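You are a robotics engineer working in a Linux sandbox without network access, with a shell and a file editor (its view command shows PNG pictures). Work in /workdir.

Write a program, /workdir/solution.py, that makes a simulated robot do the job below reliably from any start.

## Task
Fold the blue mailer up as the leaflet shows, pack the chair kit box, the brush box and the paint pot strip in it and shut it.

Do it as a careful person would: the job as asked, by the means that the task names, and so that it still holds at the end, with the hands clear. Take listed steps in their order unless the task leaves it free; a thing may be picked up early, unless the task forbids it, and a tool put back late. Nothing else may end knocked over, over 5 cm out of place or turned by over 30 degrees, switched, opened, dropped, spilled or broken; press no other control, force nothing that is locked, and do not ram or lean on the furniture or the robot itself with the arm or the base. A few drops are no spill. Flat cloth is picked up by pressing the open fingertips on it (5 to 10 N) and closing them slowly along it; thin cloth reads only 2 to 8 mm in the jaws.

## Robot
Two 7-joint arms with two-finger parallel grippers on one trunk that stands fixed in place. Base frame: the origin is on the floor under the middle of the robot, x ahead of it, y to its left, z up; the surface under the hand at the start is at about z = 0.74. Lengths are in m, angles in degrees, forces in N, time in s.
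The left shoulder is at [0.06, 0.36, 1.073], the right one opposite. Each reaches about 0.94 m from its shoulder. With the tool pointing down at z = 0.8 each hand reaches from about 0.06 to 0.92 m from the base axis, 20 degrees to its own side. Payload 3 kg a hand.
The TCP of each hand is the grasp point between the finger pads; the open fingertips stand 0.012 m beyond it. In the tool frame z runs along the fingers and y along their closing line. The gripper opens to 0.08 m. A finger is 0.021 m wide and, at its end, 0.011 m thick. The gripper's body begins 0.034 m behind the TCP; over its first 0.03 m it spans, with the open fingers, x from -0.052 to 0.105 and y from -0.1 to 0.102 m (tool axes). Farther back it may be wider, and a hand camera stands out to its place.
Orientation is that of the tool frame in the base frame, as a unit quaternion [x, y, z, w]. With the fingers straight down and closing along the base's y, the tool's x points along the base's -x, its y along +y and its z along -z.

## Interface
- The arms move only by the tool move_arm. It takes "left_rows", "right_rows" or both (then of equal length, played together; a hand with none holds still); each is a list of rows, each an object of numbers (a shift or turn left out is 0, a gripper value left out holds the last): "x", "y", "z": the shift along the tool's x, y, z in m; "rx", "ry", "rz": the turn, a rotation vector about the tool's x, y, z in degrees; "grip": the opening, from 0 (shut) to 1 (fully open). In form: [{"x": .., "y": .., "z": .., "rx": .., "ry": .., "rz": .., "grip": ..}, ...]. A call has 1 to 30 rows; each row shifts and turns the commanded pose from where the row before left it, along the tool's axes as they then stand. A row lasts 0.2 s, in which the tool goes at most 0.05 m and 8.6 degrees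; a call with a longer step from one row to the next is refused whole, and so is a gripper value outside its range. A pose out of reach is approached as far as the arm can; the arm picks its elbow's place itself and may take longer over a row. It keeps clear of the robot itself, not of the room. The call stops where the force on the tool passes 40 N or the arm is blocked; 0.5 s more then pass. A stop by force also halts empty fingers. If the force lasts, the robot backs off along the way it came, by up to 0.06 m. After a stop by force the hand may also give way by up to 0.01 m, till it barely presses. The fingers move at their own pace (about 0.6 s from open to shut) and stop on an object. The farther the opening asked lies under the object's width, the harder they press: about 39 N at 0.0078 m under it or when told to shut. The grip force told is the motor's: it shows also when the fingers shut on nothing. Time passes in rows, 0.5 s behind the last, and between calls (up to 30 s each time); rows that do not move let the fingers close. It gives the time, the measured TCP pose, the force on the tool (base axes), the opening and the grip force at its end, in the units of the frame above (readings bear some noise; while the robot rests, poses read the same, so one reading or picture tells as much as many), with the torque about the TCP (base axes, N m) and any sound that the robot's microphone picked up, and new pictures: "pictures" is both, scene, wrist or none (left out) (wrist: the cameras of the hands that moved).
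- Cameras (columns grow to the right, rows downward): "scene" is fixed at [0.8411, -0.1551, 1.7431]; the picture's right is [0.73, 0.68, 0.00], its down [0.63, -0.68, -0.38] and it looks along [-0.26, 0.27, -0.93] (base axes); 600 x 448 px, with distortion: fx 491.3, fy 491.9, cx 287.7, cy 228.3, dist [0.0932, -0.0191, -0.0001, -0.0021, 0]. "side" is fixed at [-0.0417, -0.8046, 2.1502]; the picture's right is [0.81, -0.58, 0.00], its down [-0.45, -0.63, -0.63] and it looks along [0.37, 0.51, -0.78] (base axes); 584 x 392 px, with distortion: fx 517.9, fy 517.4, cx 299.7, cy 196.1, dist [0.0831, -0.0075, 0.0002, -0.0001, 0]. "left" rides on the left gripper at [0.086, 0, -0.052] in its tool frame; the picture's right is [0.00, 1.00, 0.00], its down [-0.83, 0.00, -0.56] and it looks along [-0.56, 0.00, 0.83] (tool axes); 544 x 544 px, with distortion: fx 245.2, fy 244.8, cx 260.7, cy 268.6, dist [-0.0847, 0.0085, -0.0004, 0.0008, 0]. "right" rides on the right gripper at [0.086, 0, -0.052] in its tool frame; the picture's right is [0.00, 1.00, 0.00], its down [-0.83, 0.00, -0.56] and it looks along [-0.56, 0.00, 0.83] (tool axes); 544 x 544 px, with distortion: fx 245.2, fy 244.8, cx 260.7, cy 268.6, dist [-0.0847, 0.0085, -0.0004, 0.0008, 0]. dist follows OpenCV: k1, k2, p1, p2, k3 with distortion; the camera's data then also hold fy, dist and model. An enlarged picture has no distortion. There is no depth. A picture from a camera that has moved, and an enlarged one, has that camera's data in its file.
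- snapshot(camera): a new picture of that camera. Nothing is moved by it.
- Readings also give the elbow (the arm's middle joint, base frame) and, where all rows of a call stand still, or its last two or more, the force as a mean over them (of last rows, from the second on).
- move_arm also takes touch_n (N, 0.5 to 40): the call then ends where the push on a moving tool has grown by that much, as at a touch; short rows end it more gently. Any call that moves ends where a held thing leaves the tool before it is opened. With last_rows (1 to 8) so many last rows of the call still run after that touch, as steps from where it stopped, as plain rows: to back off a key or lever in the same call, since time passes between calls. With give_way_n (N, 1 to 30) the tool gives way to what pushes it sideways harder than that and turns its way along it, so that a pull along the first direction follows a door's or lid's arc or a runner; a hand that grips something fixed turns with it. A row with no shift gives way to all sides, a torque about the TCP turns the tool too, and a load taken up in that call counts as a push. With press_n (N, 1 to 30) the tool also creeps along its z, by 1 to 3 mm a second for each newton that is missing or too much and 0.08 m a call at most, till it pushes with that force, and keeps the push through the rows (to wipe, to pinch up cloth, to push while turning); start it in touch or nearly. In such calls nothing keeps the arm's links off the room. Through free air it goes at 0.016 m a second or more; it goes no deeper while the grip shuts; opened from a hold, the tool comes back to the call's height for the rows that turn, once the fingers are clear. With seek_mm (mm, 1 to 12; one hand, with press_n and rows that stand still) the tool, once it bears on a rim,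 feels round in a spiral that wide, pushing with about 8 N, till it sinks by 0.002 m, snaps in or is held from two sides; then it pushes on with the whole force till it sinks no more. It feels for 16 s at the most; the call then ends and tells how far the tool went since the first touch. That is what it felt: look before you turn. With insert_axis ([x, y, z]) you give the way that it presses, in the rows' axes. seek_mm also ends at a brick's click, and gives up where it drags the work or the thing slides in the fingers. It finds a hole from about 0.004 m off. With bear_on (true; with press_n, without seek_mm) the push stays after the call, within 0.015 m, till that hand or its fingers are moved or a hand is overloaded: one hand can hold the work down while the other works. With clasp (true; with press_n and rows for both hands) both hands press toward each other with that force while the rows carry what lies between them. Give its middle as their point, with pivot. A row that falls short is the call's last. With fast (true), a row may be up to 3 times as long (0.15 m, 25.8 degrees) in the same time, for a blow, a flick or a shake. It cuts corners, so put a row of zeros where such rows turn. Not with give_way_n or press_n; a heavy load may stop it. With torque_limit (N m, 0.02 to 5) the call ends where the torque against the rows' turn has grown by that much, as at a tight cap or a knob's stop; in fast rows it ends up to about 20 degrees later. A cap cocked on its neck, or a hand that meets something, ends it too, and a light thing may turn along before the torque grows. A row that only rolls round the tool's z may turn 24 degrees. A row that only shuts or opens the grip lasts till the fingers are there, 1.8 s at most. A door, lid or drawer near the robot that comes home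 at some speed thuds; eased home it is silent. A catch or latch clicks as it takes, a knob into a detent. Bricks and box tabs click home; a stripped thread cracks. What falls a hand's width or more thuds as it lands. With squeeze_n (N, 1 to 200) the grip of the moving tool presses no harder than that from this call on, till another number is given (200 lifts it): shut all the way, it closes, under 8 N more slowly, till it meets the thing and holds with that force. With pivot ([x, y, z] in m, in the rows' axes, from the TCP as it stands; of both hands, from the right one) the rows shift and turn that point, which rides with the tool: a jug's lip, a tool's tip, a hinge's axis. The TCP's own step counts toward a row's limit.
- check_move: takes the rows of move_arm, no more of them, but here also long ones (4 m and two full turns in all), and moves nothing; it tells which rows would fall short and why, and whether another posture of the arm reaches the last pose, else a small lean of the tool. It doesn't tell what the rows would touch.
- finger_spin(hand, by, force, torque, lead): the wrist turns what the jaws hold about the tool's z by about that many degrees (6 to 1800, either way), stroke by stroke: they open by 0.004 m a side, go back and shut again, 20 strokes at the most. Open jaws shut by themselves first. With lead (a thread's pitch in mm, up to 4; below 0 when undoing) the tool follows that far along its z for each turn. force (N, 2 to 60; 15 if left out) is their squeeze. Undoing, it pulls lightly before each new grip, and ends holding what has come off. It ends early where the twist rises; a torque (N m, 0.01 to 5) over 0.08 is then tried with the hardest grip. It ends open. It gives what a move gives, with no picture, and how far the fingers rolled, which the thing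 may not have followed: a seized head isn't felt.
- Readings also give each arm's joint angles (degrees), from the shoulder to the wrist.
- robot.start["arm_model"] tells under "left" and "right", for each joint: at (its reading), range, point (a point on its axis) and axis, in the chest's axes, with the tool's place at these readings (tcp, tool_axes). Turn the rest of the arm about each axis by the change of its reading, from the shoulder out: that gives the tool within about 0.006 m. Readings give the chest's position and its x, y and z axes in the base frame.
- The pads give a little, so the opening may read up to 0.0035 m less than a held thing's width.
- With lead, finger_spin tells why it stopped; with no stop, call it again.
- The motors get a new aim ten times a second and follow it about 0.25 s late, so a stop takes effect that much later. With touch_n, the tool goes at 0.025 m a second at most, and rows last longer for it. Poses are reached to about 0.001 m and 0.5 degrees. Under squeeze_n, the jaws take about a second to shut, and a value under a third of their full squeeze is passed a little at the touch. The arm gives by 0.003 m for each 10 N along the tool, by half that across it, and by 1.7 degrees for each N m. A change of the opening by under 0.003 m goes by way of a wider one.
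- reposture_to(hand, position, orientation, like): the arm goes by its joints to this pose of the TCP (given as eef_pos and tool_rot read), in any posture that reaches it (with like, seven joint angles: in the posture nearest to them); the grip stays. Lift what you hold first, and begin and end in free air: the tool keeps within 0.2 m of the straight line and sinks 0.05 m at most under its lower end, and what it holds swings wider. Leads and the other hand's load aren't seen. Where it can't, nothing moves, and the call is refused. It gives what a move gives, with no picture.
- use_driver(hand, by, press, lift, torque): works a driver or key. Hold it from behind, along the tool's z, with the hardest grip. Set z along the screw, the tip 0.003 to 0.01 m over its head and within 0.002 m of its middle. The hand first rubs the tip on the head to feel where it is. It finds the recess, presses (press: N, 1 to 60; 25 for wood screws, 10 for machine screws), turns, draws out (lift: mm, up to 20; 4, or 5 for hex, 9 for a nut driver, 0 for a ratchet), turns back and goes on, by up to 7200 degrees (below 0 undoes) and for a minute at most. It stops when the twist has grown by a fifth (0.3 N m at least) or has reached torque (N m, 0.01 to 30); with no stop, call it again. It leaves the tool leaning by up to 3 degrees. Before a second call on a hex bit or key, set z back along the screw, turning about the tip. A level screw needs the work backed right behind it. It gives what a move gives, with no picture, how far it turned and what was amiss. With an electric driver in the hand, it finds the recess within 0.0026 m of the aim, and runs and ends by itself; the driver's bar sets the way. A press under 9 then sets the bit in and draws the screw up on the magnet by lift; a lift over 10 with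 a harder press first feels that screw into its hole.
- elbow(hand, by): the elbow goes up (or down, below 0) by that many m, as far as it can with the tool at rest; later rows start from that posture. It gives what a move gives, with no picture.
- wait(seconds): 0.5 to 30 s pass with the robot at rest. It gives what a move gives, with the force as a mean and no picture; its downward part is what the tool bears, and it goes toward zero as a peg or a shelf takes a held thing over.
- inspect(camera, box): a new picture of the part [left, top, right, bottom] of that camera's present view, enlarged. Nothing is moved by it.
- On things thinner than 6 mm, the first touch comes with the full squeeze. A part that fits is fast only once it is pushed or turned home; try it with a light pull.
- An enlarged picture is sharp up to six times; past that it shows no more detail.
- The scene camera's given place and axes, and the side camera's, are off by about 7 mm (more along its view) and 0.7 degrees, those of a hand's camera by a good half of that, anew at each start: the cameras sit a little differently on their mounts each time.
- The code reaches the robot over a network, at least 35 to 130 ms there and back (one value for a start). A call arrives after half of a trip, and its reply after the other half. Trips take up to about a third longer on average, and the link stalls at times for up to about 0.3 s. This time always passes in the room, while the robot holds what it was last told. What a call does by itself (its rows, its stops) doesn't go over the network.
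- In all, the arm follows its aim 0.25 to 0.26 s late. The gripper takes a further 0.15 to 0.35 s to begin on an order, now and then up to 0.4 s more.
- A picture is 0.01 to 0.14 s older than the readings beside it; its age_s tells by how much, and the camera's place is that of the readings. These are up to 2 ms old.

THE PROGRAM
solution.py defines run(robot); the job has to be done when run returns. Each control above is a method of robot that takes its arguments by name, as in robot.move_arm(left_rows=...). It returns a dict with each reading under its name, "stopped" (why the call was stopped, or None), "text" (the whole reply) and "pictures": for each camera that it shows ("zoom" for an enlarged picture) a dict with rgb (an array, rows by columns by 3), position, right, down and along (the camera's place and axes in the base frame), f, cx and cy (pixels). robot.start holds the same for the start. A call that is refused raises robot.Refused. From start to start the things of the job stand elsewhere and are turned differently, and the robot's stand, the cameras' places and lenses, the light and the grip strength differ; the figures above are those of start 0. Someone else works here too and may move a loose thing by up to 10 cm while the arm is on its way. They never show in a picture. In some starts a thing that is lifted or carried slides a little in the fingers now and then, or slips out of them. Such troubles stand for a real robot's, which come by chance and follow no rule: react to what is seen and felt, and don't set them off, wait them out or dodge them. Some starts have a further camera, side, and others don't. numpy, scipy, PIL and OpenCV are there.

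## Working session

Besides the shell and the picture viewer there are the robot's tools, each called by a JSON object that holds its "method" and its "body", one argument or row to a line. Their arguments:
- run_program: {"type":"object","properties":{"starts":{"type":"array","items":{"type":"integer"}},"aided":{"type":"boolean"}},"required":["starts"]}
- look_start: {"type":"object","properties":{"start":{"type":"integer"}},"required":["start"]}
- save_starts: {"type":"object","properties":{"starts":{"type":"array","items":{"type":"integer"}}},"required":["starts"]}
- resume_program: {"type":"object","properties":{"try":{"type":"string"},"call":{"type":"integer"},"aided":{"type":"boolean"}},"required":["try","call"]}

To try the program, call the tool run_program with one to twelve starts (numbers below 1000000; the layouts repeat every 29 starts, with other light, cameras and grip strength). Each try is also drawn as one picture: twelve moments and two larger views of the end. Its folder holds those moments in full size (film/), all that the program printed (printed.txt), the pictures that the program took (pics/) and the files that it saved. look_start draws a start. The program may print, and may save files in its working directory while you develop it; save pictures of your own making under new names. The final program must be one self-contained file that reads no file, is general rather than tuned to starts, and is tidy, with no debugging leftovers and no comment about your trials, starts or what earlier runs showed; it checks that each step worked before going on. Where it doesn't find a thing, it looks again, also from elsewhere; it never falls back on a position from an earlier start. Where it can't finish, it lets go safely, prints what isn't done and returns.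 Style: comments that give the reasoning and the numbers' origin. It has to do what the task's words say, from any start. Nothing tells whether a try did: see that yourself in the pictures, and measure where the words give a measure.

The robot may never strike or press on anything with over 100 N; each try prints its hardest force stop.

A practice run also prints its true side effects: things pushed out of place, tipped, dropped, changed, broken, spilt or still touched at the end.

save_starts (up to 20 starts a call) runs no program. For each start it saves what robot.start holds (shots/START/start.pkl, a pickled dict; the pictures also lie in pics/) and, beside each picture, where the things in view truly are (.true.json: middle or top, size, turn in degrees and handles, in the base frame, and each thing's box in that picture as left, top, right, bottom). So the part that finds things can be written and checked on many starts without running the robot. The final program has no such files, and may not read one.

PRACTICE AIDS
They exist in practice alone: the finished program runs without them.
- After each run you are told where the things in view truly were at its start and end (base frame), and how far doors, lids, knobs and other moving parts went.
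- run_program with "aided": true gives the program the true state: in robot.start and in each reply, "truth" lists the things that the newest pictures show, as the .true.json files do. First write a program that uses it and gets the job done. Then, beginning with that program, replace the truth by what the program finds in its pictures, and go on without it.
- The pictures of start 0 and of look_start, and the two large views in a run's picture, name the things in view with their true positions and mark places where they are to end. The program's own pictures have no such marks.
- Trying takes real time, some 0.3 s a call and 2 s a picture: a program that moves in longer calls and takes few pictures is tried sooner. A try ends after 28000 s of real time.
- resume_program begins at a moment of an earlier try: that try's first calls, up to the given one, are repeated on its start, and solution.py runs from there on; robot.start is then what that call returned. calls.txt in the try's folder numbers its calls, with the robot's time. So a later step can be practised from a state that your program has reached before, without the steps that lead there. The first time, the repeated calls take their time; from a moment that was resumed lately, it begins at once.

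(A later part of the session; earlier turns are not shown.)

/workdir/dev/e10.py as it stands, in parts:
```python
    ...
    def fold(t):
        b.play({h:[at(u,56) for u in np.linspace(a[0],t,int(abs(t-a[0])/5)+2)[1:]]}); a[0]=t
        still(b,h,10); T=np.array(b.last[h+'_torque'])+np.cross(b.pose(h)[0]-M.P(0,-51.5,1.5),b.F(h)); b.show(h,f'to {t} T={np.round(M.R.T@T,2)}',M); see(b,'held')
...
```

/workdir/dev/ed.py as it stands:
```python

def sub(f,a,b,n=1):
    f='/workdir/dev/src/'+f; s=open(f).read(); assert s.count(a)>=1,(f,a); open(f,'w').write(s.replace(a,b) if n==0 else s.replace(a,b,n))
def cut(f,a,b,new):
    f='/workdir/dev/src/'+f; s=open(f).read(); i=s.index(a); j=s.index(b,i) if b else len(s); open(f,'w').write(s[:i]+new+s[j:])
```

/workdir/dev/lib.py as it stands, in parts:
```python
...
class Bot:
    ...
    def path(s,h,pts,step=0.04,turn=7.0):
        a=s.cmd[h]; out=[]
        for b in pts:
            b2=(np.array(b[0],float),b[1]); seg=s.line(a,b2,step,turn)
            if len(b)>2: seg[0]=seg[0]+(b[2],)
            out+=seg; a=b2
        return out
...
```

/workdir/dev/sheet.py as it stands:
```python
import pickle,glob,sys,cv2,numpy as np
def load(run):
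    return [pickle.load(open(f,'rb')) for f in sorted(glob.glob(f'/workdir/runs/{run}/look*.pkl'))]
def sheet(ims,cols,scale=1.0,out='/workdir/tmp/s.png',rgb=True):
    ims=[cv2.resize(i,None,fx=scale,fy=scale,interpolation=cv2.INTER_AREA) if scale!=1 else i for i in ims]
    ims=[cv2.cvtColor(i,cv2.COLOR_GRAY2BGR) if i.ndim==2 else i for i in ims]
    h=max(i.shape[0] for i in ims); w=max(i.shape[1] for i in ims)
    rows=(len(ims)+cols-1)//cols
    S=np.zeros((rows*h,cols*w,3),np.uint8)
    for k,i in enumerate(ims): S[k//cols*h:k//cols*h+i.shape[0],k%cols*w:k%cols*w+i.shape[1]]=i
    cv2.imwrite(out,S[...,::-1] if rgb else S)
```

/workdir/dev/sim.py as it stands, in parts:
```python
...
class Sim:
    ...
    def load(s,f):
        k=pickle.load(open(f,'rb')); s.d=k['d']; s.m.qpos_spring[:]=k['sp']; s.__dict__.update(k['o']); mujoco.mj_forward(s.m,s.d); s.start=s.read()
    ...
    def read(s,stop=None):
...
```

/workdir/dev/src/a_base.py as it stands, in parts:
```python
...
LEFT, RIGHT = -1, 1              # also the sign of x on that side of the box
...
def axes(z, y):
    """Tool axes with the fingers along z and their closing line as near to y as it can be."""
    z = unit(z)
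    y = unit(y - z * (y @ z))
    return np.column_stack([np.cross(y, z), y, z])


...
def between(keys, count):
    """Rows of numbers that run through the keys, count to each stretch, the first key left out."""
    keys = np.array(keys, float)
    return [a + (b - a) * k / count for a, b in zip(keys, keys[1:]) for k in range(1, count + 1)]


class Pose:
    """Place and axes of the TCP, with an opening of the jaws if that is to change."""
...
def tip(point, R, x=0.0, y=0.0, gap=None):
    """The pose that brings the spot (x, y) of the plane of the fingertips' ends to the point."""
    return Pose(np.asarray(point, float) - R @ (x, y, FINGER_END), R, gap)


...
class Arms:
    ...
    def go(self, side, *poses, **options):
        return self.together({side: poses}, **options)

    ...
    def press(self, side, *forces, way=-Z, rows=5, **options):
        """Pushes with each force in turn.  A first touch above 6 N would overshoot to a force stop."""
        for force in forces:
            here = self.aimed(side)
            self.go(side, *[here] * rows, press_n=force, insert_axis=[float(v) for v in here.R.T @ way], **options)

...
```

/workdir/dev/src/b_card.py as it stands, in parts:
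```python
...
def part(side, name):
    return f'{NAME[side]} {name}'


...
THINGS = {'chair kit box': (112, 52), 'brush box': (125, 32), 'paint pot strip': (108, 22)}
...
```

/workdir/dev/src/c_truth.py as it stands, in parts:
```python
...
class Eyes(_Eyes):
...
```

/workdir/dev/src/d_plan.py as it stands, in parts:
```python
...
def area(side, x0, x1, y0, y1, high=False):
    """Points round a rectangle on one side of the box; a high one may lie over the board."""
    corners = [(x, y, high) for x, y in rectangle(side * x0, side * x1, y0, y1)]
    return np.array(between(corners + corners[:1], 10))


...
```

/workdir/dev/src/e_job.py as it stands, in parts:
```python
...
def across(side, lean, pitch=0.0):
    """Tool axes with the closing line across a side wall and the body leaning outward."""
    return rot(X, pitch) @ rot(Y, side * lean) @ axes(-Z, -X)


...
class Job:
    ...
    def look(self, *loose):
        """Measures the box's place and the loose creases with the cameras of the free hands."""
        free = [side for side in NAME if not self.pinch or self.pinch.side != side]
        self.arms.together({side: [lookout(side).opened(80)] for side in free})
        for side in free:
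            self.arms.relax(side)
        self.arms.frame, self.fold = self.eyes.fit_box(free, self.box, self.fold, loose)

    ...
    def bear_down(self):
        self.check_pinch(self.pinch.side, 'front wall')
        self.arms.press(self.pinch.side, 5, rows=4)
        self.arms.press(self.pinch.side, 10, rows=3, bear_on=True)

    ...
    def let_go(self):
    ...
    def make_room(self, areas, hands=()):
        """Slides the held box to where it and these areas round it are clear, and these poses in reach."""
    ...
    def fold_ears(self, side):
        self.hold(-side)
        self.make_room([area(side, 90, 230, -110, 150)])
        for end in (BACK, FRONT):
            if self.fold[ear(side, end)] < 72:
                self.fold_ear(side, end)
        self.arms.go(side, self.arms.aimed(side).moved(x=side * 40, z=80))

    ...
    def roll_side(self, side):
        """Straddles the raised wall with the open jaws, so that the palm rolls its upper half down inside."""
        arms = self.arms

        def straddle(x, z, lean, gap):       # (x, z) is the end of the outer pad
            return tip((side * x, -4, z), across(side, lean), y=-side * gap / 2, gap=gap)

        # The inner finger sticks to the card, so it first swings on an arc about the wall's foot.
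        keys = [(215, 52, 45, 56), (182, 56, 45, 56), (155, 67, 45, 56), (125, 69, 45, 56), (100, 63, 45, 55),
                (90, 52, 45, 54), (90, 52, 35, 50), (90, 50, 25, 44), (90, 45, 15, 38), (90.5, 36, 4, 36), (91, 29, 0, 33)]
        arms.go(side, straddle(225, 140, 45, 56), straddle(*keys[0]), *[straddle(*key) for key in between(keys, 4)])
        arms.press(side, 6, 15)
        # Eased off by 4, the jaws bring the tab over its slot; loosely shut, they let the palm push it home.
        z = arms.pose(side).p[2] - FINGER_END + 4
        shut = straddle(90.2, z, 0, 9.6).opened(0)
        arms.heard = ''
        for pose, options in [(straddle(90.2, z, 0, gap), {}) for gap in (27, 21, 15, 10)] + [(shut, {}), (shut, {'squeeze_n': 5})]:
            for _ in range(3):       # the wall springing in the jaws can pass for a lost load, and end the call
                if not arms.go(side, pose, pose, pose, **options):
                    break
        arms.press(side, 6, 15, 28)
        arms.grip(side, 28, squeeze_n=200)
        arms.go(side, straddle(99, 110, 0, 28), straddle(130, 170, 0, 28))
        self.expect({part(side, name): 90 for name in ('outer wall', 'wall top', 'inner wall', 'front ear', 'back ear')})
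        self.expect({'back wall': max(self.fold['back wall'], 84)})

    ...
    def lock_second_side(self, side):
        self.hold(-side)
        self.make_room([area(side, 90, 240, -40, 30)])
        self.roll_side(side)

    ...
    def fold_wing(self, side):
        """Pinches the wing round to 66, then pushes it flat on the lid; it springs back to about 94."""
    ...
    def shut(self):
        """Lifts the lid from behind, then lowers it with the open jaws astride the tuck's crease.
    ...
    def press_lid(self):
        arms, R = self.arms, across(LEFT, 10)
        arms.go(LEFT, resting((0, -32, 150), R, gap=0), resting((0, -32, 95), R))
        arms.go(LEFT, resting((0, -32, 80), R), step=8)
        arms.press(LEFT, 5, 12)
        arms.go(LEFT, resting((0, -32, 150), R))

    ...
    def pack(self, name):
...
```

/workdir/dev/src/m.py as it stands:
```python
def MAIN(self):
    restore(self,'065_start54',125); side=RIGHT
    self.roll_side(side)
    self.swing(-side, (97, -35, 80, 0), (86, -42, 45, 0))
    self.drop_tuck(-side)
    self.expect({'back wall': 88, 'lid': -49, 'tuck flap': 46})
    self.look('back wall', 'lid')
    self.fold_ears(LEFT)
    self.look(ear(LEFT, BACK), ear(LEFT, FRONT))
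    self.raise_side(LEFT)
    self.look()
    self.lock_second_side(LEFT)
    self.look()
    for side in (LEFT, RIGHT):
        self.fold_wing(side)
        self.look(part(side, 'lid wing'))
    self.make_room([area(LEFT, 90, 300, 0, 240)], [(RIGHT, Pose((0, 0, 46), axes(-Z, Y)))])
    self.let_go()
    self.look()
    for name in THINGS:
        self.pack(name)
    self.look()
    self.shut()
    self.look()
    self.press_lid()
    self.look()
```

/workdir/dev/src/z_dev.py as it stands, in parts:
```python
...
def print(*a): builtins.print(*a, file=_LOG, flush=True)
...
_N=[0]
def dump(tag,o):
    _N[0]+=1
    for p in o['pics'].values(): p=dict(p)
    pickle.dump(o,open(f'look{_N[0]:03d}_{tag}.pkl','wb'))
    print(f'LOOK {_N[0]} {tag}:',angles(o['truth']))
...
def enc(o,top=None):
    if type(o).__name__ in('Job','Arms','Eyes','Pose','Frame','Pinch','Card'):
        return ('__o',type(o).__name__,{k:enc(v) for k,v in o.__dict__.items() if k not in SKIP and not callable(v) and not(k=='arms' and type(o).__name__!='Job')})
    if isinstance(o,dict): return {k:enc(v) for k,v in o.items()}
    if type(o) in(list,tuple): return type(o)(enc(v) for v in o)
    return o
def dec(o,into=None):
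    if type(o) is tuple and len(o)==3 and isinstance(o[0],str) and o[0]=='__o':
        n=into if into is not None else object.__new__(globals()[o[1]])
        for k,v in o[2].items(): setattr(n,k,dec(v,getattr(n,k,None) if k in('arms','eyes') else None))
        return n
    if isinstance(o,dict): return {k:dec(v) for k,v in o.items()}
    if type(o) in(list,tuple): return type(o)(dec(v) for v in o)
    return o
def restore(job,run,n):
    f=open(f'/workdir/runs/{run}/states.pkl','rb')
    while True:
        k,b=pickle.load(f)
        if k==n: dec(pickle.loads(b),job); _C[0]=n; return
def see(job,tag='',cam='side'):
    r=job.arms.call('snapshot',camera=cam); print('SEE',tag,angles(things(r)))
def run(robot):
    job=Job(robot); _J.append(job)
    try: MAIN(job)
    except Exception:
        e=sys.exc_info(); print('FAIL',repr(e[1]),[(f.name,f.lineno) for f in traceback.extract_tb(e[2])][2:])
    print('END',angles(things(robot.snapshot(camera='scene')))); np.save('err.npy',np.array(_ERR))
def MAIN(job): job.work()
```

```bash
cd /workdir; cat dev/src/d_plan.py dev/vt.py
```

```text
# ------------------------------------------------------------- planning the slide of the blank
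# Flat card gives nothing to grip, and a finger on top drags it only about half as far as it
# goes.  But two shut grippers in opposite inner corners of the outline cage it, and it follows
# them exactly.  A corner is given by the middle of the fingertips that sit in it (11 from both
# edges) and by the way out of it.

def cages():
    """Each pair of corners that faces one another, as {hand: (place, way out)}, for both hands."""
    pairs = []
    for side in NAME:
        front_ear = (np.array([side * 143.0, -63.7]), np.array([side, -1.0]))
        back_ear = (np.array([-side * 143.0, 63.7]), np.array([-side, 1.0]))
        tuck = (np.array([-side * 83.5, 229.1]), np.array([-side, 1.0]))
        for a, b in ((front_ear, back_ear), (front_ear, tuck)):
            pairs += [{LEFT: a, RIGHT: b}, {LEFT: b, RIGHT: a}]
    return pairs


CAGES = cages()


def reach_corner(side, place, way):
    """For a corner at this place that opens that way: how far the hand leans over the blank to reach
    it (20 at the most), and how far it still falls short.
    """
    out = place - SHOULDER[side]
    distance = np.linalg.norm(out, axis=-1)
    gain, short = WRIST * (out * way).sum(-1) / distance / np.sqrt(2), distance + 12 - REACH
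    sine = np.clip(short / np.maximum(gain, 1), 0, cs(20)[1] * np.clip(gain / 80, 0, 1))
    return np.degrees(np.arcsin(sine)), short - sine * gain


def about_middle(x, y, yaw):
    """The frame of a blank whose centre of area lies at (x, y)."""
    return Frame(*((x, y) - (rot(Z, yaw) @ MIDDLE)[:2]), yaw)


def plan_carry(blank, goal, edge, clearance):
    """The first carry on the cheapest way to the goal, as (cage, frames); None if none can start.

    The search runs on a lattice of places, turns and cages.  clearance(points) tells how far
    points on the table are from anything that must not be touched.
    """
    cell, turn, regrip = 12.0, 5.0, 60.0     # a change of cage costs as much as 60 cells
    start, end = blank.point(MIDDLE)[:2], goal.point(MIDDLE)[:2]
    lines = [np.arange(np.floor((min(a, b) - e) / cell) - 8, np.ceil((max(a, b) - e) / cell) + 9) * cell + e
             for a, b, e in zip(start, end, end)]
    yaws = goal.yaw + np.arange(0, 360, turn)
    middle = np.stack(np.meshgrid(*lines, indexing='ij'), -1)[:, :, None]
    spins = np.array([rot(Z, yaw)[:2, :2] for yaw in yaws])

    def placed(point):
        return middle + spins @ (point - MIDDLE[:2])

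    room = np.min([clearance(placed(point)) for point in outline_points(35)], axis=0)
    first = (*(np.argmin(abs(line - a)) for line, a in zip(lines, start)),
             int(round((blank.yaw - goal.yaw) / turn)) % len(yaws))
    last = (*(np.argmin(abs(line - a)) for line, a in zip(lines, end)), 0)
    # The blank may start nearer to something than is liked, and its weight stays on the table.
    free = (room >= min(8.0, room[first], room[last])) & (middle[..., 0] > min(edge + 100, start[0] - cell))
    usable = []
    for cage in CAGES:
        tips = {side: placed(place + 3 * way) for side, (place, way) in cage.items()}
        across = tips[LEFT] - tips[RIGHT]
        # With the hands' line more than 55 degrees off the shoulders' the arms would meet.
        ok = free & (abs(np.arctan2(across[..., 0], across[..., 1])) < np.radians(55))
        for side, p in tips.items():
            ok &= (reach_corner(side, p, spins @ cage[side][1])[1] < 1) & (p[..., 0] > edge + 5)
            ok &= (clearance(p) > 20) & (clearance(p, tall=True) > 112)      # the fingers, and the hand's body
        usable.append(ok)
    usable = np.array(usable)
    number = np.cumsum(usable).reshape(usable.shape) - 1
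    links = []
    for shift in itertools.product((-1, 0, 1), repeat=3):
        both = usable & np.roll(usable, shift, (1, 2, 3))
        both[:, [0, -1]] = both[:, :, [0, -1]] = False       # only the turn wraps round
        if any(shift):
            links.append((both, np.roll(number, shift, (1, 2, 3)), np.linalg.norm(shift)))
    for shift in range(1, len(CAGES)):
        links.append((usable & np.roll(usable, shift, 0), np.roll(number, shift, 0), regrip))
    nodes = np.argwhere(usable)
    off = abs(nodes[:, 1:] - first)
    off[:, 2] = np.minimum(off[:, 2], len(yaws) - off[:, 2])
    in_reach = np.array([all(reach_corner(side, blank.point((*place, 0))[:2], blank.R[:2, :2] @ way)[1] < 8
                             for side, (place, way) in cage.items()) for cage in CAGES])
    sources = np.flatnonzero((off.max(1) <= 1) & in_reach[nodes[:, 0]])
    targets = np.flatnonzero((nodes[:, 1:] == last).all(1))
    if not len(sources) or not len(targets):
        return None
    graph = sparse.coo_matrix((np.concatenate([np.full(both.sum(), cost) for both, _, cost in links]),
                               (np.concatenate([number[both] for both, _, _ in links]),
                                np.concatenate([other[both] for both, other, _ in links]))), (len(nodes),) * 2)
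    cost, onward, _ = dijkstra(graph, directed=False, indices=targets, min_only=True, return_predecessors=True)
    node = min(sources, key=lambda n: cost[n])
    if not np.isfinite(cost[node]):
        return None
    cage, frames = nodes[node][0], []
    while node >= 0 and nodes[node][0] == cage:
        _, i, j, k = nodes[node]
        frames.append(about_middle(lines[0][i], lines[1][j], yaws[k]))
        node = onward[node]
    return CAGES[cage], frames



# ---------------------------------------------------------------------- choosing the box's place

def area(side, x0, x1, y0, y1, high=False):
    """Points round a rectangle on one side of the box; a high one may lie over the board."""
    corners = [(x, y, high) for x, y in rectangle(side * x0, side * x1, y0, y1)]
    return np.array(between(corners + corners[:1], 10))


def best_place(clearance, xs, yaws, points, hands=()):
    """The frame near (545, 130), where both arms get all round the box, in which these points of the
    table are clear and the hands reach these (side, pose).  Also gives the cost of any frame.
    """
    def cost(x, y, yaw):
        places, spin = np.stack(np.broadcast_arrays(x, y), -1), rot(Z, yaw)[:2, :2]
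        total = np.linalg.norm(places - (545, 130), axis=-1) + 4 * abs(wrap(yaw + 90))
        spots = places[..., None, :] + points[:, :2] @ spin.T
        room = np.where(points[:, 2], clearance(spots, tall=True), clearance(spots))
        total = total + 10 * np.maximum(8 - room.min(-1), 0)
        for side, pose in hands:
            wrist = pose.back(WRIST).p
            level = np.linalg.norm(places + spin @ wrist[:2] - SHOULDER[side], axis=-1)
            total = total + 20 * np.maximum(np.hypot(level, SHOULDER_HEIGHT - wrist[2]) - REACH + 10, 0)
        return total

    xs, ys = np.asarray(xs, float), np.arange(10.0, 420.0, 6.0)
    costs = np.array([cost(xs[:, None], ys, yaw) for yaw in yaws])
    k, i, j = np.unravel_index(costs.argmin(), costs.shape)
    return Frame(xs[i], ys[j], yaws[k]), lambda frame: cost(np.array([frame.x]), frame.y, frame.yaw)[0]
import sys,time,types; sys.path.insert(0,'/workdir/dev')
from sheet import *
for f in 'a_base b_card c_vision c_eyes d_plan e_job'.split(): exec(compile(open(f'/workdir/dev/src/{f}.py').read(),f,'exec'))
np.set_printoptions(precision=1, suppress=True, linewidth=200)
import json
def fake(l):
    a=Arms.__new__(Arms); a.frame=ROOM
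    if 'reading' in l: a.reading=l['reading']
    else:
        a.reading={}
        for k,(p,R,g) in l['hands'].items():
            n=NAME[k]; a.reading.update({n+'_eef_pos':p/1000,n+'_tool_rot':Rotation.from_matrix(R).as_quat(),n+'_finger_gap':g/1000,n+'_elbow':(0.2,-k*0.3,1.38)})
    return a
def views(l,mounts):
    a=fake(l); return [View(p,s,mounts,arm_balls(a,s,True)+arm_balls(a,-s,False)) for s,p in l['pics'].items()]
def true_frame(T):
    m=T['blue mailer']; A=[];B=[]
    return np.array([m['centre'][0]*1000,m['centre'][1]*1000,m['yaw']])
def true_flat(T):
    # frame of the flat blank from the middles of its panels
    C={'':(0,0),' front wall':(0,-84.25),' back wall':(0,85.05),' lid':(0,168.35),' left outer wall':(-121.75,0),' right outer wall':(121.75,0),' left wall top':(-158.75,0),' right wall top':(158.75,0)}
    A=np.array([c for n,c in C.items() if 'blue mailer'+n in T]); B=np.array([T['blue mailer'+n]['centre'][:2] for n in C if 'blue mailer'+n in T])*1000
    a=(A-A.mean(0))@[1,1j]; b=(B-B.mean(0))@[1,1j]; y=np.angle((b*a.conj()).sum()); o=B.mean(0)@[1,1j]-A.mean(0)@[1,1j]*np.exp(1j*y)
    return np.array([o.real,o.imag,np.degrees(y)])
def draw(card,v,state,crop=True,zoom=1):
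    im=(v.rgb*190*(0.5+0.5*v.seen[...,None])).clip(0,255).astype(np.uint8); im=cv2.resize(im,None,fx=zoom,fy=zoom,interpolation=cv2.INTER_CUBIC)
    w,l,px,way=card.edges(v,state); t,ok=find_edges(v,px,way,2)
    for p,o in zip(px,ok): cv2.circle(im,tuple(((p+0.5)*zoom-0.5).round().astype(int).tolist()),1,(0,255,0) if o else (255,0,0),-1)
    return im[60*zoom:520*zoom,110*zoom:570*zoom].copy() if crop else im
exec(sys.stdin.read())
```

```bash
cd /workdir; tail -3 runs/068_start54/calls.txt; python3 - <<'E'
exec(open('/workdir/dev/ed.py').read())
sub('z_dev.py',"""        if k==n: dec(pickle.loads(b),job); _C[0]=n; return""","""        if k==n:
            dec(pickle.loads(b),job); _C[0]=n; p=f'/workdir/runs/{run}/dist.pkl'
            job.eyes.distances=pickle.load(open(p,'rb')) if os.path.exists(p) else [np.full((len(Eyes.XS),len(Eyes.YS)),500.0)]*2
            _N[0]=n; return""")
sub('z_dev.py',"""    print('END',""","""    pickle.dump(job.eyes.distances,open('dist.pkl','wb'))
    print('END',""")
E
python3 - <<'E'
s=open('/workdir/dev/src/m.py').read()
i=s.index("    restore("); j=s.index("    self.fold_ears(LEFT)")
open('/workdir/dev/src/m.py','w').write(s[:i]+"    restore(self,'068_start54',152)\n"+s[j:])
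E
dev/build truth m.py
```

```text
151 295.5 s move_arm
152 296.7 s move_arm
153 296.7 s snapshot
```

{"method": "resume_program", "body": {
  "try": "068_start54",
  "call": 152,
  "aided": true
}}

```text
start 54: the program ran to its end; ended at 298 s after 1 calls; force stops 0; side effects: mailer front is still touched; picture: runs/069_start54/film.png
truly, at the start (base frame, m): blue mailer middle [0.596, 0.073, 0.741], turned -99.0 degrees; chair kit box middle [0.525, -0.408, 0.76], turned -6.0 degrees; blue mailer inside top [0.6, 0.073, 0.743], turned -99.0 degrees; brush box middle [0.534, -0.324, 0.76], turned -6.0 degrees; paint pot strip middle [0.542, -0.249, 0.76], turned -6.0 degrees; blue mailer front wall middle [0.512, 0.086, 0.741], turned to 0.0 degrees (shut 90.0, open 0.0); blue mailer right front ear middle [0.497, -0.021, 0.741], turned to -0.0 degrees (shut 90.0, open 0.0); blue mailer right outer wall middle [0.578, -0.047, 0.741], turned to -0.0 degrees (shut 90.0, open 0.0); packing board middle [0.534, -0.324, 0.746], turned -6.0 degrees; blue mailer right wall top middle [0.572, -0.084, 0.741], turned to -0.0 degrees (shut 90.0, open 0.0); blue mailer left front ear middle [0.529, 0.192, 0.741], turned to -0.0 degrees (shut 90.0, open 0.0); blue mailer right inner wall middle [0.567, -0.119, 0.741], turned to -0.0 degrees (shut 90.0, open 0.0); blue mailer back wall middle [0.68, 0.061, 0.741], turned to -0.0 degrees (shut 90.0, open 0.0); blue mailer right back ear middle [0.662, -0.045, 0.741], turned to 0.0 degrees (shut 90.0, open 0.0); blue mailer left outer wall middle [0.614, 0.194, 0.741], turned to -0.0 degrees (shut 90.0, open 0.0); blue mailer left wall top middle [0.619, 0.231, 0.741], turned to -0.0 degrees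 (shut 90.0, open 0.0)
truly, at the end (base frame, m): blue mailer middle [0.53, 0.114, 0.742], turned -90.0 degrees; chair kit box middle [0.525, -0.408, 0.76], turned -6.0 degrees; blue mailer inside top [0.534, 0.114, 0.743], turned -90.0 degrees; brush box middle [0.534, -0.324, 0.76], turned -6.0 degrees; paint pot strip middle [0.542, -0.249, 0.76], turned -6.0 degrees; blue mailer right front ear middle [0.502, 0.029, 0.774], turned to 89.5 degrees (shut 90.0, open 0.0); blue mailer right wall top middle [0.53, 0.029, 0.809], turned to 81.2 degrees (shut 90.0, open 0.0); blue mailer right inner wall middle [0.53, 0.033, 0.777], turned to 98.1 degrees (shut 90.0, open 0.0); blue mailer front wall middle [0.479, 0.114, 0.775], turned to 89.8 degrees (shut 90.0, open 0.0); blue mailer right outer wall middle [0.53, 0.025, 0.775], turned to 89.6 degrees (shut 90.0, open 0.0); blue mailer right back ear middle [0.559, 0.029, 0.773], turned to 89.5 degrees (shut 90.0, open 0.0); blue mailer back wall middle [0.581, 0.114, 0.775], turned to 90.7 degrees (shut 90.0, open 0.0); blue mailer right lid wing middle [0.616, 0.013, 0.843], turned to -1.3 degrees (shut 90.0, open 0.0); blue mailer lid middle [0.616, 0.114, 0.844], turned to -45.7 degrees (shut 90.0, open 0.0); blue mailer left front ear middle [0.475, 0.221, 0.774], turned to -7.5 degrees (shut 90.0, open 0.0); blue mailer left outer wall middle [0.53, 0.236, 0.742], turned to 0.0 degrees (shut 90.0, open 0.0)
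truly, parts that move: blue mailer front wall turns from 90 (shut) to 0 (open) degrees: 0 at the start, 0 to 89.8 on the way, 89.8 at the end; blue mailer right front ear turns from 90 (shut) to 0 (open) degrees: -0 at the start, -0 to 92.1 on the way, 89.5 at the end; blue mailer right outer wall turns from 90 (shut) to 0 (open) degrees: -0 at the start, -0 to 90.4 on the way, 89.6 at the end; blue mailer right wall top turns from 90 (shut) to 0 (open) degrees: -0 at the start, -0 to 82.8 on the way, 81.2 at the end; blue mailer left front ear turns from 90 (shut) to 0 (open) degrees: -0 at the start, -7.5 to -0 on the way, -7.5 at the end; blue mailer right inner wall turns from 90 (shut) to 0 (open) degrees: -0 at the start, -0 to 112.1 on the way, 98.1 at the end; blue mailer back wall turns from 90 (shut) to 0 (open) degrees: -0 at the start, -0 to 92 on the way, 90.7 at the end; blue mailer right back ear turns from 90 (shut) to 0 (open) degrees: 0 at the start, 0 to 90 on the way, 89.5 at the end
```

```bash
cd /workdir; cut -c1-170 runs/069_start54/log.txt | sed -E 's/ q\[.*//'
```

```text
FAIL EOFError('Ran out of input') [('restore', 1544)]
END BW=91 FW=90 LFE=-8 L=-46 RBE=90 RFE=90 RIW=98 ROW=90 RWT=81 | 530 114 -90.0
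```

```bash
cd /workdir; python3 - <<'E'
exec(open('/workdir/dev/ed.py').read())
sub('z_dev.py',"""    pickle.dump(job.eyes.distances""","""    pickle.dump((_C[0],pickle.dumps(enc(job))),_SF); _SF.flush()
    pickle.dump(job.eyes.distances""")
sub('m.py',"152)\n","151); self.fold['front wall']=90; self.bear_down()\n")
E
dev/build truth m.py
```

```text
(no output)
```

{"method": "resume_program", "body": {
  "try": "068_start54",
  "call": 151,
  "aided": true
}}

```text
start 54: the program ran to its end; ended at 370 s after 28 calls; force stops 0; side effects: mailer front is still touched; mailer left side is still touched; mailer left inner is still touched; picture: runs/070_start54/film.png
truly, at the start (base frame, m): blue mailer middle [0.596, 0.073, 0.741], turned -99.0 degrees; chair kit box middle [0.525, -0.408, 0.76], turned -6.0 degrees; blue mailer inside top [0.6, 0.073, 0.743], turned -99.0 degrees; brush box middle [0.534, -0.324, 0.76], turned -6.0 degrees; paint pot strip middle [0.542, -0.249, 0.76], turned -6.0 degrees; blue mailer front wall middle [0.512, 0.086, 0.741], turned to 0.0 degrees (shut 90.0, open 0.0); blue mailer right front ear middle [0.497, -0.021, 0.741], turned to -0.0 degrees (shut 90.0, open 0.0); blue mailer right outer wall middle [0.578, -0.047, 0.741], turned to -0.0 degrees (shut 90.0, open 0.0); packing board middle [0.534, -0.324, 0.746], turned -6.0 degrees; blue mailer right wall top middle [0.572, -0.084, 0.741], turned to -0.0 degrees (shut 90.0, open 0.0); blue mailer left front ear middle [0.529, 0.192, 0.741], turned to -0.0 degrees (shut 90.0, open 0.0); blue mailer right inner wall middle [0.567, -0.119, 0.741], turned to -0.0 degrees (shut 90.0, open 0.0); blue mailer back wall middle [0.68, 0.061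, 0.741], turned to -0.0 degrees (shut 90.0, open 0.0); blue mailer right back ear middle [0.662, -0.045, 0.741], turned to 0.0 degrees (shut 90.0, open 0.0); blue mailer left outer wall middle [0.614, 0.194, 0.741], turned to -0.0 degrees (shut 90.0, open 0.0); blue mailer left wall top middle [0.619, 0.231, 0.741], turned to -0.0 degrees (shut 90.0, open 0.0)
truly, at the end (base frame, m): blue mailer middle [0.532, 0.114, 0.742], turned -90.0 degrees; chair kit box middle [0.525, -0.408, 0.76], turned -6.0 degrees; blue mailer inside top [0.536, 0.114, 0.743], turned -90.0 degrees; brush box middle [0.534, -0.324, 0.76], turned -6.0 degrees; paint pot strip middle [0.542, -0.249, 0.76], turned -6.0 degrees; blue mailer left wall top middle [0.532, 0.198, 0.809], turned to 83.6 degrees (shut 90.0, open 0.0); blue mailer left inner wall middle [0.532, 0.163, 0.803], turned to 17.8 degrees (shut 90.0, open 0.0); blue mailer left outer wall middle [0.532, 0.202, 0.775], turned to 90.4 degrees (shut 90.0, open 0.0); blue mailer right front ear middle [0.503, 0.029, 0.773], turned to 89.5 degrees (shut 90.0, open 0.0); blue mailer left front ear middle [0.503, 0.199, 0.773], turned to 90.0 degrees (shut 90.0, open 0.0); blue mailer left back ear middle [0.565, 0.198, 0.776], turned to 91.8 degrees (shut 90.0, open 0.0); blue mailer right wall top middle [0.532, 0.029, 0.809], turned to 80.5 degrees (shut 90.0, open 0.0); blue mailer right inner wall middle [0.532, 0.033, 0.777], turned to 98.8 degrees (shut 90.0, open 0.0); blue mailer front wall middle [0.48, 0.114, 0.775], turned to 90.4 degrees (shut 90.0, open 0.0); blue mailer right outer wall middle [0.532, 0.025, 0.775], turned to 89.6 degrees (shut 90.0, open 0.0); blue mailer right back ear middle [0.565, 0.029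, 0.776], turned to 89.6 degrees (shut 90.0, open 0.0)
truly, parts that move: blue mailer front wall turns from 90 (shut) to 0 (open) degrees: 0 at the start, 0 to 91.2 on the way, 90.4 at the end; blue mailer right front ear turns from 90 (shut) to 0 (open) degrees: -0 at the start, -0 to 92.1 on the way, 89.5 at the end; blue mailer right outer wall turns from 90 (shut) to 0 (open) degrees: -0 at the start, -0 to 90.4 on the way, 89.6 at the end; blue mailer right wall top turns from 90 (shut) to 0 (open) degrees: -0 at the start, -0 to 82.8 on the way, 80.5 at the end; blue mailer left front ear turns from 90 (shut) to 0 (open) degrees: -0 at the start, -7.5 to 90 on the way, 90 at the end; blue mailer right inner wall turns from 90 (shut) to 0 (open) degrees: -0 at the start, -0 to 112.1 on the way, 98.8 at the end; blue mailer back wall turns from 90 (shut) to 0 (open) degrees: -0 at the start, -0 to 92 on the way, 82.1 at the end; blue mailer right back ear turns from 90 (shut) to 0 (open) degrees: 0 at the start, 0 to 90 on the way, 89.6 at the end
```

```bash
cd /workdir; cut -c1-170 runs/070_start54/log.txt | sed -E 's/ q\[.*//'
```

```text
#152 bear_down R[56.9,-51.6,59.1] F[-1,1,3] g2.6
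#153 bear_down R[56.9,-51.6,59.0] F[-1,1,10] g2.6
#154 fold_ear L[-194.1,77.6,44.5] F[-1,0,1] g43.6
#155 fold_ear L[-148.3,64.2,44.9] F[-1,2,0] g43.1
#156 fold_ear L[-137.3,24.3,99.1] F[0,-1,0] g43.8
#157 fold_ear L[-193.7,-74.2,42.3] F[0,0,-1] g43.8
#158 fold_ear L[-147.8,-62.2,44.3] F[-1,-1,1] g43.4
#159 fold_ear L[-139.5,-25.5,98.7] F[-1,1,0] g43.3
#160 fold_ears L[-180.1,-26.4,178.3] F[-1,0,0] g43.3
#161 look L[-139.7,-21.3,296.4] F[0,-1,0] g79.5
#162 look L[-139.0,-20.9,296.4] F[0,1,1] g79.5
  !! left hand out of reach, approached as far as the arm can: row 1
LOOK 152 fit_box: BW=82 FW=90 LBE=78 LFE=84 L=-50 RBE=89 RFE=90 RIW=99 ROW=90 RWT=80 | 531 114 -90.0
#164 raise_side L[-265.2,-29.8,55.1] F[0,0,0] g0.0
#165 raise_side R[58.9,-16.4,95.4] F[-1,0,3] g2.8
#166 raise_side L[-200.7,-5.1,83.7] F[-6,2,2] g0.0
#167 raise_side L[-167.2,-21.9,88.0] F[-1,0,0] g0.0
#168 bear_down R[58.1,-50.2,58.9] F[0,0,5] g2.6
#169 bear_down R[58.0,-50.2,58.8] F[0,1,10] g2.6
#170 raise_side L[-91.4,-11.1,104.1] F[-2,1,1] g0.0
#171 raise_side L[-64.9,-11.9,81.6] F[0,-1,5] g0.0
#172 raise_side L[-225.7,-11.7,150.7] F[-1,-1,0] g0.0
#173 raise_side L[-240.2,-18.7,229.3] F[0,0,0] g0.0
#174 look L[-140.3,-21.2,294.9] F[0,0,0] g79.7
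#175 look L[-140.1,-21.7,295.0] F[0,0,0] g79.7
  !! left hand out of reach, approached as far as the arm can: row 1
LOOK 153 fit_box: BW=82 FW=90 LBE=78 LFE=86 L=-53 RBE=90 RFE=90 RIW=99 ROW=90 RWT=80 | 532 114 -90.0
#177 roll_side L[-90.1,-4.6,91.6] F[0,0,1] g55.3
#178 roll_side L[-76.1,-4.8,68.6] F[-3,0,0] g38.2
  !! left hand out of reach, approached as far as the arm can: row 17 (row 17: the arm would meet the other arm; short by 0.003 m and 3.0 degrees)
FAIL Trouble('a pose was out of reach') [('lock_second_side', 1303), ('roll_side', 1263), ('go', 221), ('together', 215)]
END FW=90 LBE=92 LFE=90 LIW=18 LOW=90 LWT=84 RBE=90 RFE=90 RIW=99 ROW=90 RWT=80 | 532 114 -90.0
```

```bash
cd /workdir; grep -E "^#(15[3-9]|16|17)" runs/070_start54/log.txt | sed -E 's/F\[[^]]*\]//' | cut -c1-170; python3 - <<'E'
import pickle
l=pickle.load(open('/workdir/runs/070_start54/look153_fit_box.pkl','rb'))
print({k:v for k,v in l['reading'].items() if 'elbow' in k or 'joint' in k})
E
sed -n 1,60p dev/sim.py | grep -n -i -E "armgap|def " 
```

```text
#153 bear_down R[56.9,-51.6,59.0]  g2.6 q[49,31,-3,121,78,22,-116]
#154 fold_ear L[-194.1,77.6,44.5]  g43.6 q[11,30,-6,126,63,24,-53]
#155 fold_ear L[-148.3,64.2,44.9]  g43.1 q[14,29,-2,128,65,21,-51]
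#156 fold_ear L[-137.3,24.3,99.1]  g43.8 q[18,16,-4,138,61,21,-44]
#157 fold_ear L[-193.7,-74.2,42.3]  g43.8 q[14,17,-6,149,64,24,-52]
#158 fold_ear L[-147.8,-62.2,44.3]  g43.4 q[18,18,-3,146,64,23,-46]
#159 fold_ear L[-139.5,-25.5,98.7]  g43.3 q[-41,18,49,147,19,20,-11]
#160 fold_ears L[-180.1,-26.4,178.3]  g43.3 q[-52,-2,57,146,36,39,-24]
#161 look L[-139.7,-21.3,296.4]  g79.5 q[-37,-23,45,143,40,51,-81]
#162 look L[-139.0,-20.9,296.4]  g79.5 q[-28,-20,37,144,36,48,-78]
#164 raise_side L[-265.2,-29.8,55.1]  g0.0 q[-43,28,25,135,48,50,29]
#165 raise_side R[58.9,-16.4,95.4]  g2.8 q[42,35,-8,107,56,57,-88]
#166 raise_side L[-200.7,-5.1,83.7]  g0.0 q[-38,25,30,135,54,48,34]
#167 raise_side L[-167.2,-21.9,88.0]  g0.0 q[-37,23,33,139,59,45,33] R[57.8,-50.1,58.8] F[0,1,8] g2.6 q[47,32,-2,121,78,22,-116]
#168 bear_down R[58.1,-50.2,58.9]  g2.6 q[47,32,-2,121,78,23,-116]
#169 bear_down R[58.0,-50.2,58.8]  g2.6 q[47,32,-2,121,78,22,-116]
#170 raise_side L[-91.4,-11.1,104.1]  g0.0 q[-31,23,38,138,65,40,37]
#171 raise_side L[-64.9,-11.9,81.6]  g0.0 q[-30,28,40,136,67,35,35]
#172 raise_side L[-225.7,-11.7,150.7]  g0.0 q[-41,14,29,137,52,57,38]
#173 raise_side L[-240.2,-18.7,229.3]  g0.0 q[-38,-6,31,141,36,54,-31]
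#174 look L[-140.3,-21.2,294.9]  g79.7 q[-27,-20,36,144,35,48,-78]
#175 look L[-140.1,-21.7,295.0]  g79.7 q[-12,-18,22,145,29,45,-73]
#177 roll_side L[-90.1,-4.6,91.6]  g55.3 q[-12,21,20,136,68,41,-52]
#178 roll_side L[-76.1,-4.8,68.6]  g38.2 q[74,37,-56,133,81,51,-44]
{'left_joint angles': [-12.0, -17.7, 21.7, 144.9, 29.1, 44.8, -73.2], 'left_elbow': [0.0411, 0.3231, 1.3971], 'right_joint angles': [47.0, 31.5, -1.9, 120.9, 77.5, 22.3, -116.3], 'right_elbow': [0.2241, -0.1906, 1.2982]}
5:def rect(x0,x1,y0,y1): return [(x0,y0),(x1,y0),(x1,y1),(x0,y1)]
6:def mir(P,sx=1,sy=1): return [(x*sx,y*sy) for x,y in P]
22:def V(a): return ' '.join(f'{v:.6g}' for v in np.ravel(a))
23:def boxv(x0,x1,y0,y1,z0,z1): return np.array([(x,y,z) for x in(x0,x1) for y in(y0,y1) for z in(z0,z1)],float)
24:def cylv(r,z0,z1,n=14): return np.array([(r*np.cos(a),r*np.sin(a),z) for a in np.arange(n)*2*np.pi/n for z in(z0,z1)])
26:    def __init__(s,m):
29:    def fk(s,q):
35:    def ik(s,p,R,q=None,n=12):
44:    def balls(s,q):
46:        def cap(a,b,r): out.extend([(*(a+(b-a)*t),r) for t in np.linspace(0,1,4)])
54:    def __init__(s,edge=0.452,c=(0.458,0.1),yaw=-90,start=25,mu=0.4,kc=0.145,weak=0.85,board=(0.6,-0.33,0),items=False,exc=1):
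56:        def geom(name,v,extra=''):
60:        def panel(n,org):
```

View /workdir/runs/070_start54/film.png

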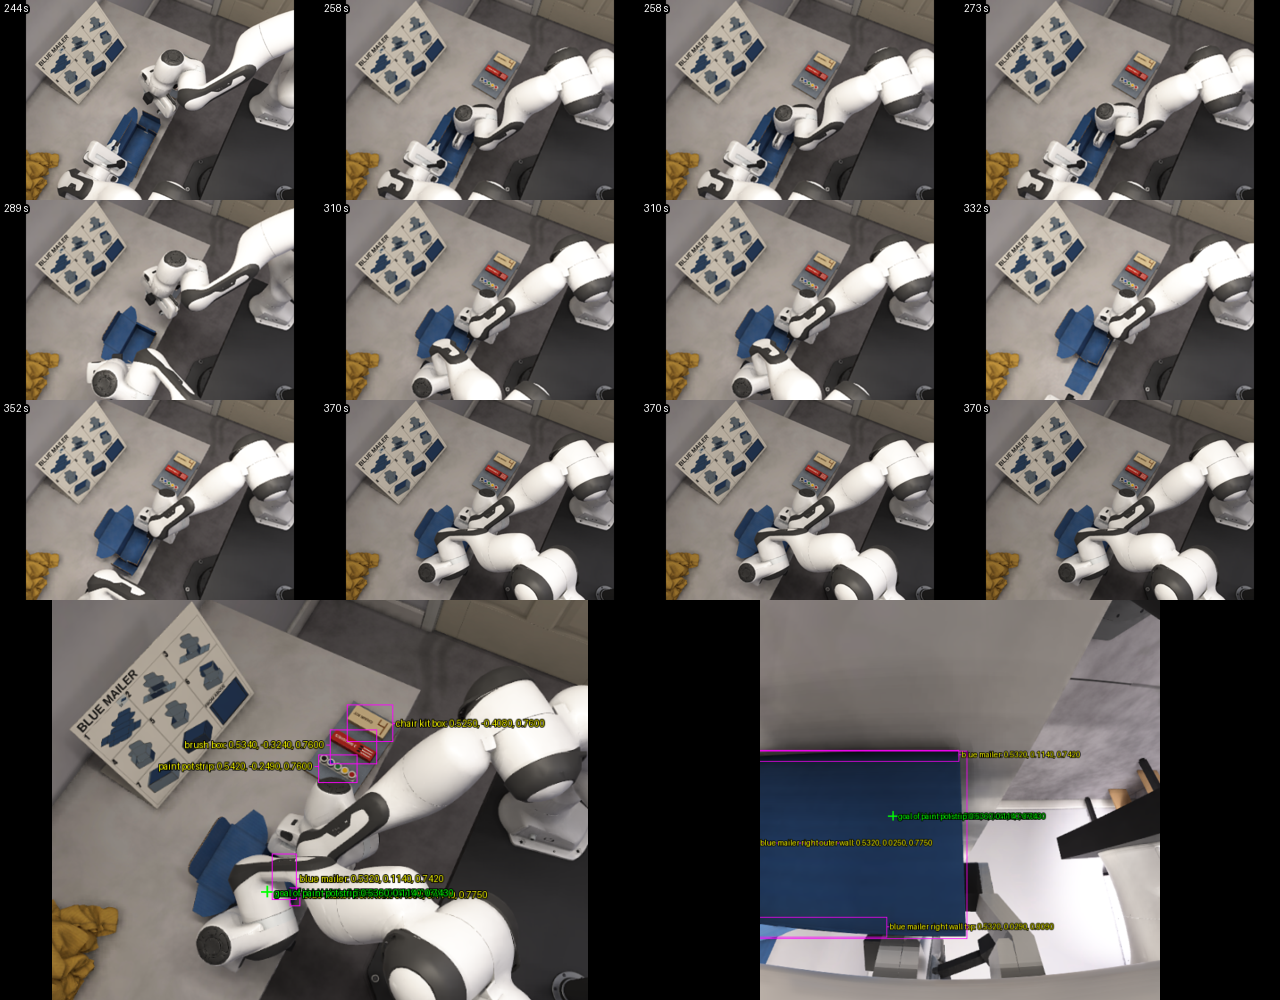

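```bash
cd /workdir; cat > dev/src/m.py <<'E'
def MAIN(job):
    restore(job,'070_start54',176)
    arms=job.arms; side=LEFT
    def straddle(x, z, lean, gap):       # (x, z) is the end of the outer pad
        return tip((side * x, -4, z), across(side, lean), y=-side * gap / 2, gap=gap)
    keys = [(215, 52, 45, 56), (182, 56, 45, 56), (155, 67, 45, 56), (125, 69, 45, 56), (100, 63, 45, 55),
                (90, 52, 45, 54), (90, 52, 35, 50), (90, 50, 25, 44), (90, 45, 15, 38), (90.5, 36, 4, 36), (91, 29, 0, 33)]
    arms.go(side, straddle(225, 140, 45, 56), straddle(*keys[0]))
    for k in range(1,11):
        B=between(keys[k-1:k+1],4)
        arms.go(side,*[straddle(*key) for key in B]); print(arms.reading['left_elbow'])
E
dev/build truth m.py
```

```text
(no output)
```

{"method": "resume_program", "body": {
  "try": "070_start54",
  "call": 176,
  "aided": true
}}

```text
start 54: the program ran to its end; ended at 373 s after 11 calls; force stops 0; side effects: mailer front is still touched; mailer left side is still touched; mailer left inner is still touched; picture: runs/071_start54/film.png
truly, at the start (base frame, m): blue mailer middle [0.596, 0.073, 0.741], turned -99.0 degrees; chair kit box middle [0.525, -0.408, 0.76], turned -6.0 degrees; blue mailer inside top [0.6, 0.073, 0.743], turned -99.0 degrees; brush box middle [0.534, -0.324, 0.76], turned -6.0 degrees; paint pot strip middle [0.542, -0.249, 0.76], turned -6.0 degrees; blue mailer front wall middle [0.512, 0.086, 0.741], turned to 0.0 degrees (shut 90.0, open 0.0); blue mailer right front ear middle [0.497, -0.021, 0.741], turned to -0.0 degrees (shut 90.0, open 0.0); blue mailer right outer wall middle [0.578, -0.047, 0.741], turned to -0.0 degrees (shut 90.0, open 0.0); packing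 board middle [0.534, -0.324, 0.746], turned -6.0 degrees; blue mailer right wall top middle [0.572, -0.084, 0.741], turned to -0.0 degrees (shut 90.0, open 0.0); blue mailer left front ear middle [0.529, 0.192, 0.741], turned to -0.0 degrees (shut 90.0, open 0.0); blue mailer right inner wall middle [0.567, -0.119, 0.741], turned to -0.0 degrees (shut 90.0, open 0.0); blue mailer back wall middle [0.68, 0.061, 0.741], turned to -0.0 degrees (shut 90.0, open 0.0); blue mailer right back ear middle [0.662, -0.045, 0.741], turned to 0.0 degrees (shut 90.0, open 0.0); blue mailer left outer wall middle [0.614, 0.194, 0.741], turned to -0.0 degrees (shut 90.0, open 0.0); blue mailer left wall top middle [0.619, 0.231, 0.741], turned to -0.0 degrees (shut 90.0, open 0.0)
truly, at the end (base frame, m): blue mailer middle [0.532, 0.114, 0.742], turned -90.0 degrees; chair kit box middle [0.525, -0.408, 0.76], turned -6.0 degrees; blue mailer inside top [0.536, 0.114, 0.743], turned -90.0 degrees; brush box middle [0.534, -0.324, 0.76], turned -6.0 degrees; paint pot strip middle [0.542, -0.249, 0.76], turned -6.0 degrees; blue mailer left wall top middle [0.532, 0.198, 0.809], turned to 82.0 degrees (shut 90.0, open 0.0); blue mailer left inner wall middle [0.532, 0.162, 0.805], turned to 14.9 degrees (shut 90.0, open 0.0); blue mailer left outer wall middle [0.532, 0.202, 0.775], turned to 90.4 degrees (shut 90.0, open 0.0); blue mailer left front ear middle [0.504, 0.198, 0.773], turned to 91.8 degrees (shut 90.0, open 0.0); blue mailer left back ear middle [0.566, 0.198, 0.776], turned to 90.4 degrees (shut 90.0, open 0.0); blue mailer right wall top middle [0.532, 0.028, 0.809], turned to 80.5 degrees (shut 90.0, open 0.0); blue mailer right inner wall middle [0.532, 0.032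, 0.777], turned to 98.8 degrees (shut 90.0, open 0.0); blue mailer front wall middle [0.481, 0.114, 0.775], turned to 90.3 degrees (shut 90.0, open 0.0); blue mailer right outer wall middle [0.532, 0.025, 0.775], turned to 89.6 degrees (shut 90.0, open 0.0); blue mailer right back ear middle [0.565, 0.028, 0.776], turned to 89.5 degrees (shut 90.0, open 0.0); blue mailer back wall middle [0.588, 0.113, 0.775], turned to 82.2 degrees (shut 90.0, open 0.0)
truly, parts that move: blue mailer front wall turns from 90 (shut) to 0 (open) degrees: 0 at the start, 0 to 91.2 on the way, 90.3 at the end; blue mailer right front ear turns from 90 (shut) to 0 (open) degrees: -0 at the start, -0 to -0 on the way, -0 at the end; blue mailer right outer wall turns from 90 (shut) to 0 (open) degrees: -0 at the start, -0 to 89.7 on the way, 89.6 at the end; blue mailer right wall top turns from 90 (shut) to 0 (open) degrees: -0 at the start, -0 to 81.2 on the way, 80.5 at the end; blue mailer left front ear turns from 90 (shut) to 0 (open) degrees: -0 at the start, -7.5 to 91.8 on the way, 91.8 at the end; blue mailer right inner wall turns from 90 (shut) to 0 (open) degrees: -0 at the start, -0 to 98.8 on the way, 98.8 at the end; blue mailer back wall turns from 90 (shut) to 0 (open) degrees: -0 at the start, -0 to 90.7 on the way, 82.2 at the end; blue mailer right back ear turns from 90 (shut) to 0 (open) degrees: 0 at the start, 0 to 89.6 on the way, 89.5 at the end
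```

```bash
cd /workdir; cut -c1-200 runs/071_start54/log.txt
```

```text
#177  L[-205.2,-5.3,80.5] F[0,0,-1] g56.2 q[-20,22,12,135,58,49,-57]
#178  L[-171.3,-3.6,84.9] F[-1,2,-1] g56.2 q[-17,21,15,135,61,47,-56]
[0.2459, 0.3962, 1.3406]
#179  L[-143.2,-4.5,94.9] F[-1,1,0] g56.5 q[-15,20,17,136,63,46,-54]
[0.2414, 0.3876, 1.3419]
#180  L[-112.6,-3.4,98.2] F[0,-1,0] g56.5 q[-13,20,19,136,66,43,-52]
[0.2406, 0.3753, 1.3435]
#181  L[-88.9,-3.8,91.0] F[0,-1,1] g55.6 q[-12,21,20,136,69,41,-53]
[0.2491, 0.3652, 1.3387]
#182  L[-79.3,-4.2,80.2] F[-1,0,0] g53.7 q[-11,23,21,135,69,39,-54]
[0.2565, 0.3658, 1.3334]
#183  L[-76.7,-4.0,76.6] F[0,0,1] g50.7 q[-5,22,20,136,63,31,-45]
[0.2517, 0.3475, 1.3379]
#184  L[-75.2,-4.5,70.1] F[0,-1,2] g44.2 q[27,21,-9,135,63,30,-38]
[0.2342, 0.2852, 1.3382]
#185  L[-76.1,-4.1,70.3] F[-4,1,-1] g39.0 q[27,21,-9,135,63,30,-38]
[0.2342, 0.2852, 1.3382]
#186  L[-76.1,-4.1,70.3] F[-4,0,0] g39.0 q[27,21,-9,135,63,30,-38]
  !! left hand out of reach, approached as far as the arm can: row 1 (row 1: the arm would meet the other arm; short by 0.003 m and 3.0 degrees)
FAIL Trouble('a pose was out of reach') [('go', 221), ('together', 215)]
END BW=82 FW=90 LBE=90 LFE=92 LIW=15 LOW=90 LWT=82 RBE=90 RIW=99 ROW=90 RWT=80 | 532 114 -90.0
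```

```bash
cd /workdir; python3 - <<'E'
exec(open('/workdir/dev/ed.py').read())
cut('e_job.py',"        keys = [(215, 52, 45, 56)","        arms.press(side, 6, 15)\n","""        arc = [(215, 52, 45, 56), (182, 56, 45, 56), (155, 67, 45, 56), (125, 69, 45, 56), (100, 63, 45, 55), (90, 52, 45, 54)]
        down = [arc[-1], (90, 52, 35, 50), (90, 50, 25, 44), (90, 45, 15, 38), (90.5, 36, 4, 36), (91, 29, 0, 33)]
        arms.go(side, straddle(225, 140, 45, 56), straddle(*arc[0]), *[straddle(*key) for key in between(arc, 4)])
        self.let_go()        # the jaws hold the box from here on, and the wrists would meet
        arms.go(side, *[straddle(*key) for key in between(down, 4)])
""")
E
cat > dev/src/m.py <<'E'
def MAIN(self):
    restore(self,'070_start54',176)
    self.lock_second_side(LEFT)
    self.look()
    for side in (LEFT, RIGHT):
        self.fold_wing(side)
        self.look(part(side, 'lid wing'))
    self.make_room([area(LEFT, 90, 300, 0, 240)], [(RIGHT, Pose((0, 0, 46), axes(-Z, Y)))])
    self.let_go()
    self.look()
    for name in THINGS:
        self.pack(name)
    self.look()
    self.shut()
    self.look()
    self.press_lid()
    self.look()
E
dev/build truth m.py
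```

```text
(no output)
```

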